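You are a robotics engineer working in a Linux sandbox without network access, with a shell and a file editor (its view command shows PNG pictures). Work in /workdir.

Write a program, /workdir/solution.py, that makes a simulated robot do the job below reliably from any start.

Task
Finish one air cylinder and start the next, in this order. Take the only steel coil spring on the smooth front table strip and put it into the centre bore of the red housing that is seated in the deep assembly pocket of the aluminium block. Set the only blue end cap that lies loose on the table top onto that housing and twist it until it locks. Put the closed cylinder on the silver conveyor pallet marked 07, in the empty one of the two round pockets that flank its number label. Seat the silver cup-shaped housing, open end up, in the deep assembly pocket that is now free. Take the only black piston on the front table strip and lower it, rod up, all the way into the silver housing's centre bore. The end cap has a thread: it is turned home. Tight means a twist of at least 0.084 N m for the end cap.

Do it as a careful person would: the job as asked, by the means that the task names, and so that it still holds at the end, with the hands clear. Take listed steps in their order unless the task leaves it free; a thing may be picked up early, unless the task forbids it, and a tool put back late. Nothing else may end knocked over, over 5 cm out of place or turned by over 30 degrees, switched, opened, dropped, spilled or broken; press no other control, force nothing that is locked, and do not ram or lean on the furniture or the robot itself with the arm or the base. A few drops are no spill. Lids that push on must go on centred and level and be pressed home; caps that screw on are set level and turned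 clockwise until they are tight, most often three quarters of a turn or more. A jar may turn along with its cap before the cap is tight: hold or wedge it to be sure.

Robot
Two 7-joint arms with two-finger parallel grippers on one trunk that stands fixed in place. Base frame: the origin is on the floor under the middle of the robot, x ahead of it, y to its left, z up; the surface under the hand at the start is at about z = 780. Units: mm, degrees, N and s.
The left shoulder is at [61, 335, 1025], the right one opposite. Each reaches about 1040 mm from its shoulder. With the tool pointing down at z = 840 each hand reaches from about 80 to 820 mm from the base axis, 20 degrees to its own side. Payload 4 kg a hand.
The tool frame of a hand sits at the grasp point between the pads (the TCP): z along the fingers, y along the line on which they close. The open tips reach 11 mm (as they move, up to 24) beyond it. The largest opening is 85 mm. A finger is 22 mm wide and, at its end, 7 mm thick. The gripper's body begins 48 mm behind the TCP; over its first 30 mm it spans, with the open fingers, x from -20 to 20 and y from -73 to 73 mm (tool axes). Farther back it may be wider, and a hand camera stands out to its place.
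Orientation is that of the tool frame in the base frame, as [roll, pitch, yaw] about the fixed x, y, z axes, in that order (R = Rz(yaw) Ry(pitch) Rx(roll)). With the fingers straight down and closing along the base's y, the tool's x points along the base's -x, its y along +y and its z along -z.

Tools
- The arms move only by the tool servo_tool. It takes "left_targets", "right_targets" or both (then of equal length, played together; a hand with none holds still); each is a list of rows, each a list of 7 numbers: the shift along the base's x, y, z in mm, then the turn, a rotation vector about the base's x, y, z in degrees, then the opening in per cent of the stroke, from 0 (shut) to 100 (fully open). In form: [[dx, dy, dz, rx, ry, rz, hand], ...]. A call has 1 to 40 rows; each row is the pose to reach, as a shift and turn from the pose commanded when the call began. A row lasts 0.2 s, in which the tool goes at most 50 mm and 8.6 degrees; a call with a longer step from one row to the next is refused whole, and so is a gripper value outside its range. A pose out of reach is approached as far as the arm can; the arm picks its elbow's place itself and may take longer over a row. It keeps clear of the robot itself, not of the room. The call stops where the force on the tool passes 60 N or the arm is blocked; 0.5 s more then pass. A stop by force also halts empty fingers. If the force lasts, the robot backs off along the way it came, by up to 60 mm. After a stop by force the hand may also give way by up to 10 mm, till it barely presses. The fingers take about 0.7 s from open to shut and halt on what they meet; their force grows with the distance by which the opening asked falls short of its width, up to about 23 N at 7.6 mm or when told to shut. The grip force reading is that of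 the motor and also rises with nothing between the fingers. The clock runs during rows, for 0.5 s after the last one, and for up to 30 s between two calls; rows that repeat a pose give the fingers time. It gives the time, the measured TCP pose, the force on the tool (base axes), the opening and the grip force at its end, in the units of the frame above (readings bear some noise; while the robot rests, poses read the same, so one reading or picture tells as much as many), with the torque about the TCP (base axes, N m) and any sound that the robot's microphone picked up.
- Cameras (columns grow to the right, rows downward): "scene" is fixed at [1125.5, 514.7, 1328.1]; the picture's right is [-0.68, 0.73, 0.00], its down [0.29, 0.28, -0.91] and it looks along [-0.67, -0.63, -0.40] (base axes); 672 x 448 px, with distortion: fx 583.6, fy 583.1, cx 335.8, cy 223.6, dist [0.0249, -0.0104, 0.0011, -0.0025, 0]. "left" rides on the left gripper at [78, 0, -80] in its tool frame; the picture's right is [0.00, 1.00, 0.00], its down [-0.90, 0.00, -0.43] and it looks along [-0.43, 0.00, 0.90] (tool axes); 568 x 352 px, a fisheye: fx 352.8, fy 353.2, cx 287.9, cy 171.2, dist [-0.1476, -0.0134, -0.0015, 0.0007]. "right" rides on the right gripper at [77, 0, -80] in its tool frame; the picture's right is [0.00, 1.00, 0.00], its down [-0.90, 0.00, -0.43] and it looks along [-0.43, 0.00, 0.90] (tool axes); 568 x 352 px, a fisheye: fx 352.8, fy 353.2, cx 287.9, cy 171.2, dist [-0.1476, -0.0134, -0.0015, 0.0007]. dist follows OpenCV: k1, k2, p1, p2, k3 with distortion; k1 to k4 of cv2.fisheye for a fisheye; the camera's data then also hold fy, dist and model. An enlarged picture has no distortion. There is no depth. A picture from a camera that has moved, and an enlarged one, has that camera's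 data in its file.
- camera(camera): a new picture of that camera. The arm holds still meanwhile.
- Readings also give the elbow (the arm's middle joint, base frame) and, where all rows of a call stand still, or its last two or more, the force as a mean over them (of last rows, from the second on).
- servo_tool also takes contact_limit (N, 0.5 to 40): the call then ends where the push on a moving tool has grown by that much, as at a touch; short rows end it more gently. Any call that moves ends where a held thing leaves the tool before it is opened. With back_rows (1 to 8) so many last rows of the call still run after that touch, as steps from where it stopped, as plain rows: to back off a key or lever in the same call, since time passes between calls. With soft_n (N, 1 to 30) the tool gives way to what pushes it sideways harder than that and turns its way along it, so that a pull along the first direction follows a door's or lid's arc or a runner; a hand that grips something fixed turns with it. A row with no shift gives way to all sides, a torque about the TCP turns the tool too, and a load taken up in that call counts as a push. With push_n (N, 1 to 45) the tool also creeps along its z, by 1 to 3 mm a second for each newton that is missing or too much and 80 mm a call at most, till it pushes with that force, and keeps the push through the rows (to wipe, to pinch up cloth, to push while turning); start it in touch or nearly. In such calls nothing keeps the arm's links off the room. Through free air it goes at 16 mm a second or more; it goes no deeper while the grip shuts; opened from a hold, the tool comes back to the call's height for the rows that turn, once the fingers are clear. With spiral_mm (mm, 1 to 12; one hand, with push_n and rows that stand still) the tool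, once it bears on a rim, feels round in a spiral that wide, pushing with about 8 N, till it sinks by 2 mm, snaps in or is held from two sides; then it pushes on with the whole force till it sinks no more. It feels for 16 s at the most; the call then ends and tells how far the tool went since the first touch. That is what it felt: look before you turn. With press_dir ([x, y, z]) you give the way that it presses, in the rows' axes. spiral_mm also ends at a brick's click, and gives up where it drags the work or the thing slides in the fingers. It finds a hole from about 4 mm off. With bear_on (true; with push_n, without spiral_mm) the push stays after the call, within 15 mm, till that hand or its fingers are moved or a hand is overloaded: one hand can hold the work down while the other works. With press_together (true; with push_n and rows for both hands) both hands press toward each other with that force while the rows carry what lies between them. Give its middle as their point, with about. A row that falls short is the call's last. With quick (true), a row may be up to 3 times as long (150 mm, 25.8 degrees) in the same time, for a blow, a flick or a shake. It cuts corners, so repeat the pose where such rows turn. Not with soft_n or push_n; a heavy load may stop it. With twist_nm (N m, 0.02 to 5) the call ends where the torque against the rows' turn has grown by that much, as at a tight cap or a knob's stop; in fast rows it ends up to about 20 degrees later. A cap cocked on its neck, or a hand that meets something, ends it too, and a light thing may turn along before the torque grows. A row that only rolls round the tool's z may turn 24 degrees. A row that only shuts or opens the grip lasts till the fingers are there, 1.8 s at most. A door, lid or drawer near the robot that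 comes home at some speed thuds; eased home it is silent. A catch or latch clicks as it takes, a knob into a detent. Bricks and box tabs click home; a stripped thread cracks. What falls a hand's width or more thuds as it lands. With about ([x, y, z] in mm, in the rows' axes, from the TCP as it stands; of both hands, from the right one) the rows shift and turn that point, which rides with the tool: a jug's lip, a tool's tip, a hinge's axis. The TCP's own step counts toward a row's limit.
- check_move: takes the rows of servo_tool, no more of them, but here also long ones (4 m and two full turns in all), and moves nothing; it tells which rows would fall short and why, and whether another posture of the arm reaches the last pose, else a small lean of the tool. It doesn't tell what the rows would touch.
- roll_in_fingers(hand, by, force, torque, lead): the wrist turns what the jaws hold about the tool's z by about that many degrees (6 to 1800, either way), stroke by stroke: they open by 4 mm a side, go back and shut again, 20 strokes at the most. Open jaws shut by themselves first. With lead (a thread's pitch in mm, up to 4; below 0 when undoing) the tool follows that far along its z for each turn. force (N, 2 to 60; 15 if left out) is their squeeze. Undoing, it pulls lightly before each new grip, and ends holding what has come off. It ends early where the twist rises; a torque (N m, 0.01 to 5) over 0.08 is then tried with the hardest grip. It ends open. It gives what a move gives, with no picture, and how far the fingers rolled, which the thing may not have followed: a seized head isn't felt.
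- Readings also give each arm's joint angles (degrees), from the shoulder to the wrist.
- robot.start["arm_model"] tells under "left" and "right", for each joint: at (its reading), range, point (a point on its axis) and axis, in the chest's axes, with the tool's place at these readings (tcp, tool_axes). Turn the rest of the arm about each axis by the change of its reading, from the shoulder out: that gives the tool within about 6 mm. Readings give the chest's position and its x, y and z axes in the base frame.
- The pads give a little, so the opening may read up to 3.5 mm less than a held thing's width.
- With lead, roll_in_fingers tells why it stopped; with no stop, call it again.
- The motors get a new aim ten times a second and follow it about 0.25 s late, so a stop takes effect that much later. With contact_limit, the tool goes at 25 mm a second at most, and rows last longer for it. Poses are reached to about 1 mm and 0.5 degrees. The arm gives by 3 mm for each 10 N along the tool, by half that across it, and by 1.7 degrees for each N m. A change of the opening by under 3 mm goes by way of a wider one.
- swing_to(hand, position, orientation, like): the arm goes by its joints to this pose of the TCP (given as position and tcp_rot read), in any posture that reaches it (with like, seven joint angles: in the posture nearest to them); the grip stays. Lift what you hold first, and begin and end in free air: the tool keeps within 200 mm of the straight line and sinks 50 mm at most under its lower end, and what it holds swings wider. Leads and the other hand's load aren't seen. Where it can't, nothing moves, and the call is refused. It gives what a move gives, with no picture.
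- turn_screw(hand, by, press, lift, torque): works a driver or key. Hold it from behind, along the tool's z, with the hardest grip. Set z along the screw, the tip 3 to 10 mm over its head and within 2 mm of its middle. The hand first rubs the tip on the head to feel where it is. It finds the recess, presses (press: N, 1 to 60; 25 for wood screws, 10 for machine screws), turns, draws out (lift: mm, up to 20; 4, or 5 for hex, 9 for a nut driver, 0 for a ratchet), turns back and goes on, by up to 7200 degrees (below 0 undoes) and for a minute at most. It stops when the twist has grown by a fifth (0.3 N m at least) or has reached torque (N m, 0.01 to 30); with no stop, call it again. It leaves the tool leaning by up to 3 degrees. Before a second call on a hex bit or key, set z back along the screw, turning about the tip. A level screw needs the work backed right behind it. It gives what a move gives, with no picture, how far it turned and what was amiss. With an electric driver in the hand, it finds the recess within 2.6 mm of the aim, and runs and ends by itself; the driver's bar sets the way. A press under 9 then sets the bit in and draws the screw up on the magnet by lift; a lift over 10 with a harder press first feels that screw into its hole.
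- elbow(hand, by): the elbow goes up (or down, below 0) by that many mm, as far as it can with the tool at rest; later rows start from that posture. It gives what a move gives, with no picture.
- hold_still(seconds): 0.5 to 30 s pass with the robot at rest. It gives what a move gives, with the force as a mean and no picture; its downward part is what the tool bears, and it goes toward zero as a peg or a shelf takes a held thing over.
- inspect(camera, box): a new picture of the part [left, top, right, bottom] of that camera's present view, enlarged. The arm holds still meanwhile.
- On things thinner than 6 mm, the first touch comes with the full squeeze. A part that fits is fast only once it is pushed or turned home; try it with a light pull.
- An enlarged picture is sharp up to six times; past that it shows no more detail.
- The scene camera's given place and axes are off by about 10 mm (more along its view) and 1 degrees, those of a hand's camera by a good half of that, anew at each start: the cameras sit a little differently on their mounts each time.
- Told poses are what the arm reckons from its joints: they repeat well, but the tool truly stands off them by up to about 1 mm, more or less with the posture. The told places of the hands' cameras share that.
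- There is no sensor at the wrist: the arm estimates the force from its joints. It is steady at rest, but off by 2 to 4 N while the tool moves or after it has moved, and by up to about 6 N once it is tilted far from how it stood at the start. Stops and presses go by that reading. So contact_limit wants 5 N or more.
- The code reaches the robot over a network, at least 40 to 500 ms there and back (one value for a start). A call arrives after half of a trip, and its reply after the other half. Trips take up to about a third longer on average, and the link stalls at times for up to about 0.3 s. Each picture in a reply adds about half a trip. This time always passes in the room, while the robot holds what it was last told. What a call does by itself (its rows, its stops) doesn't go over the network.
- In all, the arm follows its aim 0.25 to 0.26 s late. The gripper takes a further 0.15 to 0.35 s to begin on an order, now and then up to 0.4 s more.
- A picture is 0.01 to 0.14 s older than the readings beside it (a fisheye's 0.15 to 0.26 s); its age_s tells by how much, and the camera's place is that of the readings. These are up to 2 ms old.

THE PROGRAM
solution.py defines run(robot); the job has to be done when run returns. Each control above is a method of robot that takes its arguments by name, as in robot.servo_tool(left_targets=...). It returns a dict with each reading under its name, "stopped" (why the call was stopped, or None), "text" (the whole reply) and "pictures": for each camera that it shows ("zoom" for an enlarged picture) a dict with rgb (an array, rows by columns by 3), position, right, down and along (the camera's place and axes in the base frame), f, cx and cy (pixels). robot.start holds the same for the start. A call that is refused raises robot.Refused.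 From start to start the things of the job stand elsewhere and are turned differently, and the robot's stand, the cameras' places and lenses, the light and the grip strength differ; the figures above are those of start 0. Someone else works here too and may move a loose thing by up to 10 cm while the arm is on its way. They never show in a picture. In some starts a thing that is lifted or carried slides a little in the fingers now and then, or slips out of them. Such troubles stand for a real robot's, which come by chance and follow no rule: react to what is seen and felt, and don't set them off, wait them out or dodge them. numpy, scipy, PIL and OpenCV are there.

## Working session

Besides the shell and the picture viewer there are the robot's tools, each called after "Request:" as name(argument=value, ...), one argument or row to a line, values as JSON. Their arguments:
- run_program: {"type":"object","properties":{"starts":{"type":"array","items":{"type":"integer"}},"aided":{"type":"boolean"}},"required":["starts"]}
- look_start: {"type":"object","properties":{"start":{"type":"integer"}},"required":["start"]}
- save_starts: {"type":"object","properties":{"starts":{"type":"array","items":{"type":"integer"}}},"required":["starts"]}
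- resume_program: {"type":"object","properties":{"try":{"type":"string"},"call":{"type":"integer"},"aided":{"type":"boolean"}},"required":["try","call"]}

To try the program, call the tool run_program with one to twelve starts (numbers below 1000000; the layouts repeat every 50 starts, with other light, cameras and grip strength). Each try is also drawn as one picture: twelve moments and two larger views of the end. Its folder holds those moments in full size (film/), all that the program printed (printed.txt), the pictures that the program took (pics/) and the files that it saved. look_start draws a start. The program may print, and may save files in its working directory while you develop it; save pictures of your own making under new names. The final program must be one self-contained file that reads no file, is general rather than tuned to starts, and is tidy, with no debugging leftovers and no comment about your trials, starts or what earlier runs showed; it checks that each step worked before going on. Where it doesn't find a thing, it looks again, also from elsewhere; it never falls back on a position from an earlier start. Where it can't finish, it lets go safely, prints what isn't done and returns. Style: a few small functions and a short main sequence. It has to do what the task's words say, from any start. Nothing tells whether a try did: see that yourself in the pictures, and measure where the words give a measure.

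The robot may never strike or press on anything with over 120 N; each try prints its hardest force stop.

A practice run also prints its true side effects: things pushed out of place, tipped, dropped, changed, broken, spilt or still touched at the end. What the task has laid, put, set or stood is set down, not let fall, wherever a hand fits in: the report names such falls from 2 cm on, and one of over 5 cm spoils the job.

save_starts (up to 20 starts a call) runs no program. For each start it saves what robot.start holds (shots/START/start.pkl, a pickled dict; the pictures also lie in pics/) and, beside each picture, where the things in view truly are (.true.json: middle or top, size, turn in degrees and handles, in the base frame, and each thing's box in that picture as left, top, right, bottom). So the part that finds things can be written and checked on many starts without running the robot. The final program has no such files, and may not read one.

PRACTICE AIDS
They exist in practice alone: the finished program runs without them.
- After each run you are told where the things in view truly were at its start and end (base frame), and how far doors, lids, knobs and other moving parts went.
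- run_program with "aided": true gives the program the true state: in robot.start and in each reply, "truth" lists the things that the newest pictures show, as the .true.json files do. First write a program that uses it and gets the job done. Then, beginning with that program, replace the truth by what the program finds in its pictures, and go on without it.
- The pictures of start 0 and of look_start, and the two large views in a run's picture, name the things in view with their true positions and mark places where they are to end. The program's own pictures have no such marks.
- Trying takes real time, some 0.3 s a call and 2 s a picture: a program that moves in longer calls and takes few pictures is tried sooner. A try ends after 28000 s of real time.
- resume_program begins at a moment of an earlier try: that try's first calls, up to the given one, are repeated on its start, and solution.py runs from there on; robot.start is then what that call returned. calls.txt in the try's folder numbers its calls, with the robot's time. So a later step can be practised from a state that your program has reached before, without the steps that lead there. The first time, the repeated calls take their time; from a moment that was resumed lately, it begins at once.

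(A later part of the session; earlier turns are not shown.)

Request:
run_program(
  starts=[0,4,5,7,8,9,11,1],
  aided=true,
)

```text
start 0: the program ran to its end; ended at 151 s after 100 calls; force stops 0; side effects: none; picture: runs/022_start0/film.png
truly, at the start (base frame, mm): coil spring middle [420.0, -65.0, 788.0], turned -90.0 degrees; housing in block top [794.0, -152.0, 810.0], turned -90.0 degrees; cylinder housing middle [794.0, -152.0, 819.0], turned -40.0 degrees; rear right pocket of pallet seven top [782.0, 213.0, 936.0], turned -90.0 degrees; cylinder housing middle [420.0, -165.0, 792.0], turned -90.0 degrees; deep assembly pocket top [794.0, -152.0, 807.0], turned -90.0 degrees; piston middle [414.0, -230.0, 790.0], turned -129.0 degrees; housing silver top [420.0, -165.0, 783.0], turned 159.0 degrees; cylinder housing middle [663.0, 213.0, 948.0], turned -35.0 degrees; conveyor pallet middle [715.0, 246.0, 922.0], turned -90.0 degrees
truly, at the end (base frame, mm): coil spring middle [452.0, 25.0, 788.0], turned -93.0 degrees; housing in block top [794.0, -152.0, 810.0], turned -90.0 degrees; cylinder housing middle [794.0, -152.0, 819.0], turned -40.0 degrees; rear right pocket of pallet seven top [782.0, 213.0, 936.0], turned -90.0 degrees; cylinder housing middle [420.0, -165.0, 792.0], turned -90.0 degrees; deep assembly pocket top [794.0, -152.0, 807.0], turned -90.0 degrees; piston middle [414.0, -230.0, 790.0], turned -129.0 degrees; housing silver top [420.0, -165.0, 783.0], turned 159.0 degrees; cylinder housing middle [663.0, 213.0, 948.0], turned -35.0 degrees; conveyor pallet middle [715.0, 246.0, 922.0], turned -90.0 degrees; relay middle [542.0, -473.0, 791.0], turned -87.0 degrees; end cap middle [687.0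, -220.0, 784.0], turned -90.0 degrees; circuit board middle [555.0, -510.0, 783.0], turned -87.0 degrees; three-pole terminal block middle [574.0, -512.0, 791.0], turned -87.0 degrees; capacitor middle [542.0, -548.0, 796.0], turned -87.0 degrees; duct cover middle [747.0, -74.0, 809.0], turned -90.0 degrees
truly, parts that move: conveyor clamp knob turns from 0 (shut) to 360 (open) degrees: 0 at the start, 0 to 0 on the way, 0 at the end; plate clamp knob turns from 0 (shut) to 360 (open) degrees: 0 at the start, 0 to 0 on the way, 0 at the end; spring slide slides from 0 (shut) to 80 (open) mm: 0 at the start, 0 to 0 on the way, 0 at the end; outer left cupboard door turns from 0 (shut) to 100 (open) degrees: 0 at the start, 0 to 0 on the way, 0 at the end
Mishap('the fingers missed the spring')
DROP spring hand [-379.   83.  812.] part [-342.  177.  788.] tilt 0

start 4: the program ran to its end; ended at 149 s after 104 calls; force stops 0; side effects: none; picture: runs/022_start4/film.png
truly, at the start (base frame, mm): coil spring middle [420.0, 13.0, 788.0], turned -90.0 degrees; housing in block top [794.0, -102.0, 810.0], turned -90.0 degrees; cylinder housing middle [794.0, -102.0, 819.0], turned -40.0 degrees; rear right pocket of pallet seven top [782.0, 263.0, 936.0], turned -90.0 degrees; cylinder housing middle [435.0, -112.0, 792.0], turned 157.0 degrees; deep assembly pocket top [794.0, -102.0, 807.0], turned -90.0 degrees; piston middle [420.0, -187.0, 790.0], turned -90.0 degrees; housing silver top [435.0, -112.0, 783.0], turned 46.0 degrees; cylinder housing middle [663.0, 263.0, 948.0], turned -35.0 degrees
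truly, at the end (base frame, mm): coil spring middle [485.0, -1.0, 788.0], turned -43.0 degrees; housing in block top [794.0, -102.0, 810.0], turned -90.0 degrees; cylinder housing middle [794.0, -102.0, 819.0], turned -40.0 degrees; rear right pocket of pallet seven top [782.0, 263.0, 936.0], turned -90.0 degrees; cylinder housing middle [435.0, -112.0, 792.0], turned 157.0 degrees; deep assembly pocket top [794.0, -102.0, 807.0], turned -90.0 degrees; piston middle [420.0, -187.0, 790.0], turned -90.0 degrees; housing silver top [435.0, -112.0, 783.0], turned 46.0 degrees; cylinder housing middle [663.0, 263.0, 948.0], turned -35.0 degrees; conveyor pallet middle [715.0, 296.0, 922.0], turned -90.0 degrees; relay middle [542.0, -423.0, 791.0], turned -87.0 degrees; end cap middle [687.0, -170.0, 784.0], turned -90.0 degrees; circuit board middle [555.0, -460.0, 783.0], turned -87.0 degrees; three-pole terminal block middle [574.0, -462.0, 791.0], turned -87.0 degrees; capacitor middle [542.0, -498.0, 796.0], turned -87.0 degrees; duct cover middle [747.0, -24.0, 809.0], turned -90.0 degrees
truly, parts that move: conveyor clamp knob turns from 0 (shut) to 360 (open) degrees: 0 at the start, 0 to 0 on the way, 0 at the end; plate clamp knob turns from 0 (shut) to 360 (open) degrees: 0 at the start, 0 to 0 on the way, 0 at the end; spring slide slides from 0 (shut) to 80 (open) mm: 0 at the start, 0 to 0 on the way, 0 at the end; outer left cupboard door turns from 0 (shut) to 100 (open) degrees: 0 at the start, 0 to 0 on the way, 0 at the end
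Mishap('right arm: stopped in row 11 (right hand): the held thing left the tool; the comma
DROP spring hand [-307.    9.  843.] part [-310.  101.  788.] tilt 90

start 5: the program ran to its end; ended at 223 s after 167 calls; force stops 0; side effects: none; picture: runs/022_start5/film.png
truly, at the start (base frame, mm): coil spring middle [420.0, -13.0, 788.0], turned -90.0 degrees; housing in block top [794.0, -102.0, 810.0], turned -90.0 degrees; cylinder housing middle [794.0, -102.0, 819.0], turned -40.0 degrees; rear right pocket of pallet seven top [782.0, 263.0, 936.0], turned -90.0 degrees; cylinder housing middle [420.0, -113.0, 792.0], turned -90.0 degrees; deep assembly pocket top [794.0, -102.0, 807.0], turned -90.0 degrees; piston middle [416.0, -186.0, 790.0], turned -47.0 degrees; housing silver top [420.0, -113.0, 783.0], turned 159.0 degrees; cylinder housing middle [663.0, 263.0, 948.0], turned -35.0 degrees; relay middle [542.0, -423.0, 791.0], turned -87.0 degrees
truly, at the end (base frame, mm): coil spring middle [795.0, -104.0, 822.0], turned -120.0 degrees; housing in block top [795.0, -103.0, 810.0], turned -92.0 degrees; cylinder housing middle [795.0, -103.0, 819.0], turned -42.0 degrees; rear right pocket of pallet seven top [782.0, 263.0, 936.0], turned -90.0 degrees; cylinder housing middle [420.0, -113.0, 792.0], turned -90.0 degrees; deep assembly pocket top [794.0, -102.0, 807.0], turned -90.0 degrees; piston middle [416.0, -186.0, 790.0], turned -47.0 degrees; housing silver top [420.0, -113.0, 783.0], turned 159.0 degrees; end cap middle [795.0, -103.0, 832.0], turned -84.0 degrees; piston middle [795.0, -103.0, 820.0], turned -91.0 degrees; duct cover middle [747.0, -24.0, 809.0], turned -90.0 degrees; relay middle [542.0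, -423.0, 791.0], turned -87.0 degrees; duct cover middle [747.0, -374.0, 809.0], turned -90.0 degrees; coil spring middle [834.0, -282.0, 806.0], turned -90.0 degrees; cylinder housing middle [663.0, 263.0, 948.0], turned -35.0 degrees; three-pole terminal block middle [574.0, -462.0, 791.0], turned -87.0 degrees
truly, parts that move: conveyor clamp knob turns from 0 (shut) to 360 (open) degrees: 0 at the start, 0 to 0 on the way, 0 at the end; plate clamp knob turns from 0 (shut) to 360 (open) degrees: 0 at the start, 0 to 0 on the way, 0 at the end; spring slide slides from 0 (shut) to 80 (open) mm: 0 at the start, 0 to 0 on the way, 0 at the end; outer left cupboard door turns from 0 (shut) to 100 (open) degrees: 0 at the start, 0 to 0 on the way, 0 at the end
Mishap("the end cap doesn't go in")
DROP end cap hand [ -3.  -3. 856.] part [  1.  -1. 832.] tilt 0

start 7: the program ran to its end; ended at 514 s after 432 calls; force stops 0; side effects: none; picture: runs/022_start7/film.png
truly, at the start (base frame, mm): coil spring middle [420.0, -120.0, 788.0], turned -90.0 degrees; housing in block top [794.0, -202.0, 810.0], turned -90.0 degrees; cylinder housing middle [794.0, -202.0, 819.0], turned -40.0 degrees; rear right pocket of pallet seven top [782.0, 163.0, 936.0], turned -90.0 degrees; cylinder housing middle [409.0, -183.0, 792.0], turned -49.0 degrees; deep assembly pocket top [794.0, -202.0, 807.0], turned -90.0 degrees; piston middle [403.0, -291.0, 790.0], turned -66.0 degrees; housing silver top [409.0, -183.0, 783.0], turned -160.0 degrees; cylinder housing middle [663.0, 163.0, 948.0], turned -35.0 degrees; conveyor pallet middle [715.0, 196.0, 922.0], turned -90.0 degrees
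truly, at the end (base frame, mm): coil spring middle [782.0, 163.0, 951.0], turned -5.0 degrees; housing in block top [781.0, 163.0, 939.0], turned -5.0 degrees; cylinder housing middle [781.0, 163.0, 948.0], turned 45.0 degrees; rear right pocket of pallet seven top [782.0, 163.0, 936.0], turned -90.0 degrees; cylinder housing middle [795.0, -202.0, 819.0], turned -22.0 degrees; deep assembly pocket top [794.0, -202.0, 807.0], turned -90.0 degrees; piston middle [796.0, -202.0, 820.0], turned -21.0 degrees; housing silver top [795.0, -202.0, 810.0], turned -133.0 degrees; relay middle [542.0, -523.0, 791.0], turned -87.0 degrees; circuit board middle [555.0, -560.0, 783.0], turned -87.0 degrees; three-pole terminal block middle [574.0, -562.0, 791.0], turned -87.0 degrees; capacitor middle [542.0, -598.0, 796.0], turned -87.0 degrees; cylinder housing middle [663.0, 163.0, 948.0], turned -35.0 degrees; conveyor pallet middle [715.0, 196.0, 922.0], turned -90.0 degrees; two-pole terminal block middle [580.0, -653.0, 787.0], turned -65.0 degrees; duct cover middle [747.0, -475.0, 809.0], turned -90.0 degrees
truly, parts that move: conveyor clamp knob turns from 0 (shut) to 360 (open) degrees: 0 at the start, 0 to 0 on the way, 0 at the end; plate clamp knob turns from 0 (shut) to 360 (open) degrees: 0 at the start, 0 to 0 on the way, 0 at the end; spring slide slides from 0 (shut) to 80 (open) mm: 0 at the start, 0 to 0 on the way, 0 at the end; outer left cupboard door turns from 0 (shut) to 100 (open) degrees: 0 at the start, 0 to 0 on the way, 0 at the end
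the end cap doesn't get tight

start 8: the program ran to its end; ended at 451 s after 372 calls; force stops 0; side effects: none; picture: runs/022_start8/film.png
truly, at the start (base frame, mm): coil spring middle [436.0, 13.0, 788.0], turned -162.0 degrees; housing in block top [794.0, -102.0, 810.0], turned -90.0 degrees; cylinder housing middle [794.0, -102.0, 819.0], turned -40.0 degrees; rear right pocket of pallet seven top [782.0, 263.0, 936.0], turned -90.0 degrees; cylinder housing middle [437.0, -100.0, 792.0], turned -90.0 degrees; deep assembly pocket top [794.0, -102.0, 807.0], turned -90.0 degrees; piston middle [437.0, -200.0, 790.0], turned -90.0 degrees; housing silver top [437.0, -100.0, 783.0], turned 159.0 degrees; cylinder housing middle [663.0, 263.0, 948.0], turned -35.0 degrees; conveyor pallet middle [715.0, 296.0, 922.0], turned -90.0 degrees
truly, at the end (base frame, mm): coil spring middle [782.0, 262.0, 951.0], turned 51.0 degrees; housing in block top [782.0, 263.0, 939.0], turned 151.0 degrees; cylinder housing middle [782.0, 263.0, 948.0], turned -159.0 degrees; rear right pocket of pallet seven top [782.0, 263.0, 936.0], turned -90.0 degrees; cylinder housing middle [795.0, -102.0, 819.0], turned -105.0 degrees; deep assembly pocket top [794.0, -102.0, 807.0], turned -90.0 degrees; piston middle [437.0, -200.0, 790.0], turned -90.0 degrees; housing silver top [795.0, -102.0, 810.0], turned 144.0 degrees; duct cover middle [747.0, -24.0, 809.0], turned -90.0 degrees; relay middle [542.0, -423.0, 791.0], turned -87.0 degrees; duct cover middle [747.0, -375.0, 809.0], turned -90.0 degrees; coil spring middle [834.0, -282.0, 806.0], turned -90.0 degrees; cylinder housing middle [663.0, 263.0, 948.0], turned -35.0 degrees; three-pole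 terminal block middle [574.0, -462.0, 791.0], turned -87.0 degrees; circuit board middle [555.0, -460.0, 783.0], turned -87.0 degrees; spring slide middle [834.0, -325.0, 796.0], slid to 0.0 (shut 0.0, open 80.0)
truly, parts that move: conveyor clamp knob turns from 0 (shut) to 360 (open) degrees: 0 at the start, 0 to 0 on the way, 0 at the end; plate clamp knob turns from 0 (shut) to 360 (open) degrees: 0 at the start, 0 to 0 on the way, 0 at the end; spring slide slides from 0 (shut) to 80 (open) mm: 0 at the start, 0 to 0 on the way, 0 at the end; outer left cupboard door turns from 0 (shut) to 100 (open) degrees: 0 at the start, 0 to 0 on the way, 0 at the end
Failed('no upright piston is to be seen on the table')
DROP silver housing hand [-243. -200.  976.] part [  0.   1. 819.] tilt 0

start 9: the program ran to its end; ended at 145 s after 103 calls; force stops 0; side effects: none; picture: runs/022_start9/film.png
truly, at the start (base frame, mm): coil spring middle [439.0, -45.0, 788.0], turned 94.0 degrees; housing in block top [794.0, -152.0, 810.0], turned -90.0 degrees; cylinder housing middle [794.0, -152.0, 819.0], turned -40.0 degrees; rear right pocket of pallet seven top [782.0, 213.0, 936.0], turned -90.0 degrees; cylinder housing middle [440.0, -136.0, 792.0], turned 167.0 degrees; deep assembly pocket top [794.0, -152.0, 807.0], turned -90.0 degrees; piston middle [423.0, -225.0, 790.0], turned -93.0 degrees; housing silver top [440.0, -136.0, 783.0], turned 56.0 degrees; cylinder housing middle [663.0, 213.0, 948.0], turned -35.0 degrees; end cap middle [687.0, -220.0, 784.0], turned -90.0 degrees; relay middle [542.0, -473.0, 791.0], turned -87.0 degrees
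truly, at the end (base frame, mm): coil spring middle [721.0, -182.0, 787.0], turned -113.0 degrees; housing in block top [794.0, -152.0, 810.0], turned -90.0 degrees; cylinder housing middle [794.0, -152.0, 819.0], turned -40.0 degrees; rear right pocket of pallet seven top [782.0, 213.0, 936.0], turned -90.0 degrees; cylinder housing middle [440.0, -136.0, 792.0], turned 167.0 degrees; deep assembly pocket top [794.0, -152.0, 807.0], turned -90.0 degrees; piston middle [423.0, -225.0, 790.0], turned -93.0 degrees; housing silver top [440.0, -136.0, 783.0], turned 56.0 degrees; duct cover middle [747.0, -74.0, 809.0], turned -90.0 degrees; end cap middle [687.0, -220.0, 784.0], turned -90.0 degrees; piston middle [794.0, -152.0, 820.0], turned -90.0 degrees; cylinder housing middle [663.0, 213.0, 948.0], turned -35.0 degrees; conveyor pallet middle [715.0, 246.0, 922.0], turned -90.0 degrees; coil spring middle [834.0, -332.0, 806.0], turned -90.0 degrees; duct cover middle [747.0, -425.0, 809.0], turned -90.0 degrees; conveyor clamp knob middle [866.0, 138.0, 792.0], turned to 0.0 degrees (shut 0.0, open 360.0)
truly, parts that move: conveyor clamp knob turns from 0 (shut) to 360 (open) degrees: 0 at the start, 0 to 0 on the way, 0 at the end; plate clamp knob turns from 0 (shut) to 360 (open) degrees: 0 at the start, 0 to 0 on the way, 0 at the end; spring slide slides from 0 (shut) to 80 (open) mm: 0 at the start, 0 to 0 on the way, 0 at the end; outer left cupboard door turns from 0 (shut) to 100 (open) degrees: 0 at the start, 0 to 0 on the way, 0 at the end
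Mishap('right arm: stopped in row 18 (right hand): the held thing left the tool; the comma
DROP spring hand [-82. -10. 889.] part [-74. -29. 787.] tilt 90

start 11: the program ran to its end; ended at 170 s after 103 calls; force stops 0; side effects: none; picture: runs/022_start11/film.png
truly, at the start (base frame, mm): coil spring middle [431.0, -63.0, 788.0], turned -117.0 degrees; housing in block top [794.0, -152.0, 810.0], turned -90.0 degrees; cylinder housing middle [794.0, -152.0, 819.0], turned -40.0 degrees; rear right pocket of pallet seven top [782.0, 213.0, 936.0], turned -90.0 degrees; cylinder housing middle [420.0, -150.0, 792.0], turned -90.0 degrees; deep assembly pocket top [794.0, -152.0, 807.0], turned -90.0 degrees; piston middle [413.0, -269.0, 790.0], turned -84.0 degrees; housing silver top [420.0, -150.0, 783.0], turned 159.0 degrees; cylinder housing middle [663.0, 213.0, 948.0], turned -35.0 degrees
truly, at the end (base frame, mm): coil spring middle [423.0, -114.0, 788.0], turned -74.0 degrees; housing in block top [794.0, -152.0, 810.0], turned -90.0 degrees; cylinder housing middle [794.0, -152.0, 819.0], turned -40.0 degrees; rear right pocket of pallet seven top [782.0, 213.0, 936.0], turned -90.0 degrees; cylinder housing middle [420.0, -150.0, 792.0], turned -90.0 degrees; deep assembly pocket top [794.0, -152.0, 807.0], turned -90.0 degrees; piston middle [413.0, -269.0, 790.0], turned -84.0 degrees; housing silver top [420.0, -150.0, 783.0], turned 159.0 degrees; end cap middle [687.0, -220.0, 784.0], turned -90.0 degrees; relay middle [542.0, -473.0, 791.0], turned -87.0 degrees; circuit board middle [555.0, -510.0, 783.0], turned -87.0 degrees; three-pole terminal block middle [574.0, -512.0, 791.0], turned -87.0 degrees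; cylinder housing middle [663.0, 213.0, 948.0], turned -35.0 degrees; capacitor middle [542.0, -548.0, 796.0], turned -87.0 degrees; duct cover middle [747.0, -74.0, 809.0], turned -90.0 degrees; duct cover middle [747.0, -424.0, 809.0], turned -90.0 degrees
truly, parts that move: conveyor clamp knob turns from 0 (shut) to 360 (open) degrees: 0 at the start, 0 to 0 on the way, 0 at the end; plate clamp knob turns from 0 (shut) to 360 (open) degrees: 0 at the start, 0 to 0 on the way, 0 at the end; spring slide slides from 0 (shut) to 80 (open) mm: 0 at the start, 0 to 0 on the way, 0 at the end; outer left cupboard door turns from 0 (shut) to 100 (open) degrees: 0 at the start, 0 to 0 on the way, 0 at the end
Mishap('right arm: stopped in row 11 (right hand): the held thing left the tool; the comma
DROP spring hand [-301.   -4.  843.] part [-372.   39.  788.] tilt 90

start 1: the program ran to its end; ended at 454 s after 302 calls; force stops 0; side effects: none; picture: runs/022_start1/film.png
truly, at the start (base frame, mm): coil spring middle [472.0, -44.0, 788.0], turned 65.0 degrees; housing in block top [844.0, -152.0, 810.0], turned -90.0 degrees; cylinder housing middle [844.0, -152.0, 819.0], turned -40.0 degrees; rear right pocket of pallet seven top [832.0, 213.0, 936.0], turned -90.0 degrees; cylinder housing middle [466.0, -136.0, 792.0], turned -121.0 degrees; deep assembly pocket top [844.0, -152.0, 807.0], turned -90.0 degrees; piston middle [462.0, -231.0, 790.0], turned -99.0 degrees; housing silver top [466.0, -136.0, 783.0], turned 128.0 degrees; cylinder housing middle [713.0, 213.0, 948.0], turned -35.0 degrees
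truly, at the end (base frame, mm): coil spring middle [834.0, 214.0, 954.0], turned -85.0 degrees; housing in block top [831.0, 213.0, 941.0], turned 137.0 degrees; cylinder housing middle [832.0, 213.0, 951.0], turned -173.0 degrees; rear right pocket of pallet seven top [832.0, 213.0, 936.0], turned -90.0 degrees; cylinder housing middle [466.0, -136.0, 792.0], turned -121.0 degrees; deep assembly pocket top [844.0, -152.0, 807.0], turned -90.0 degrees; piston middle [462.0, -231.0, 790.0], turned -99.0 degrees; housing silver top [466.0, -136.0, 783.0], turned 128.0 degrees; duct cover middle [797.0, -74.0, 809.0], turned -90.0 degrees; coil spring middle [884.0, -332.0, 806.0], turned -90.0 degrees; duct cover middle [797.0, -425.0, 809.0], turned -90.0 degrees; spring slide middle [884.0, -375.0, 796.0], slid to 0.0 (shut 0.0, open 80.0); relay middle [592.0, -473.0, 791.0], turned -87.0 degrees; three-pole terminal block middle [624.0, -512.0, 791.0], turned -87.0 degrees; round inductor middle [1048.0, -343.0, 828.0], turned -70.0 degrees; circuit board middle [605.0, -510.0, 783.0], turned -87.0 degrees
truly, parts that move: conveyor clamp knob turns from 0 (shut) to 360 (open) degrees: 0 at the start, 0 to 0 on the way, 0 at the end; plate clamp knob turns from 0 (shut) to 360 (open) degrees: 0 at the start, 0 to 0 on the way, 0 at the end; spring slide slides from 0 (shut) to 80 (open) mm: 0 at the start, 0 to 0 on the way, 0 at the end; outer left cupboard door turns from 0 (shut) to 100 (open) degrees: 0 at the start, 0 to 0 on the way, 0 at the end
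Mishap("the closed cylinder doesn't go in")
DROP closed cylinder hand [-25. 372. 979.] part [-12. 366. 951.] tilt 7
```

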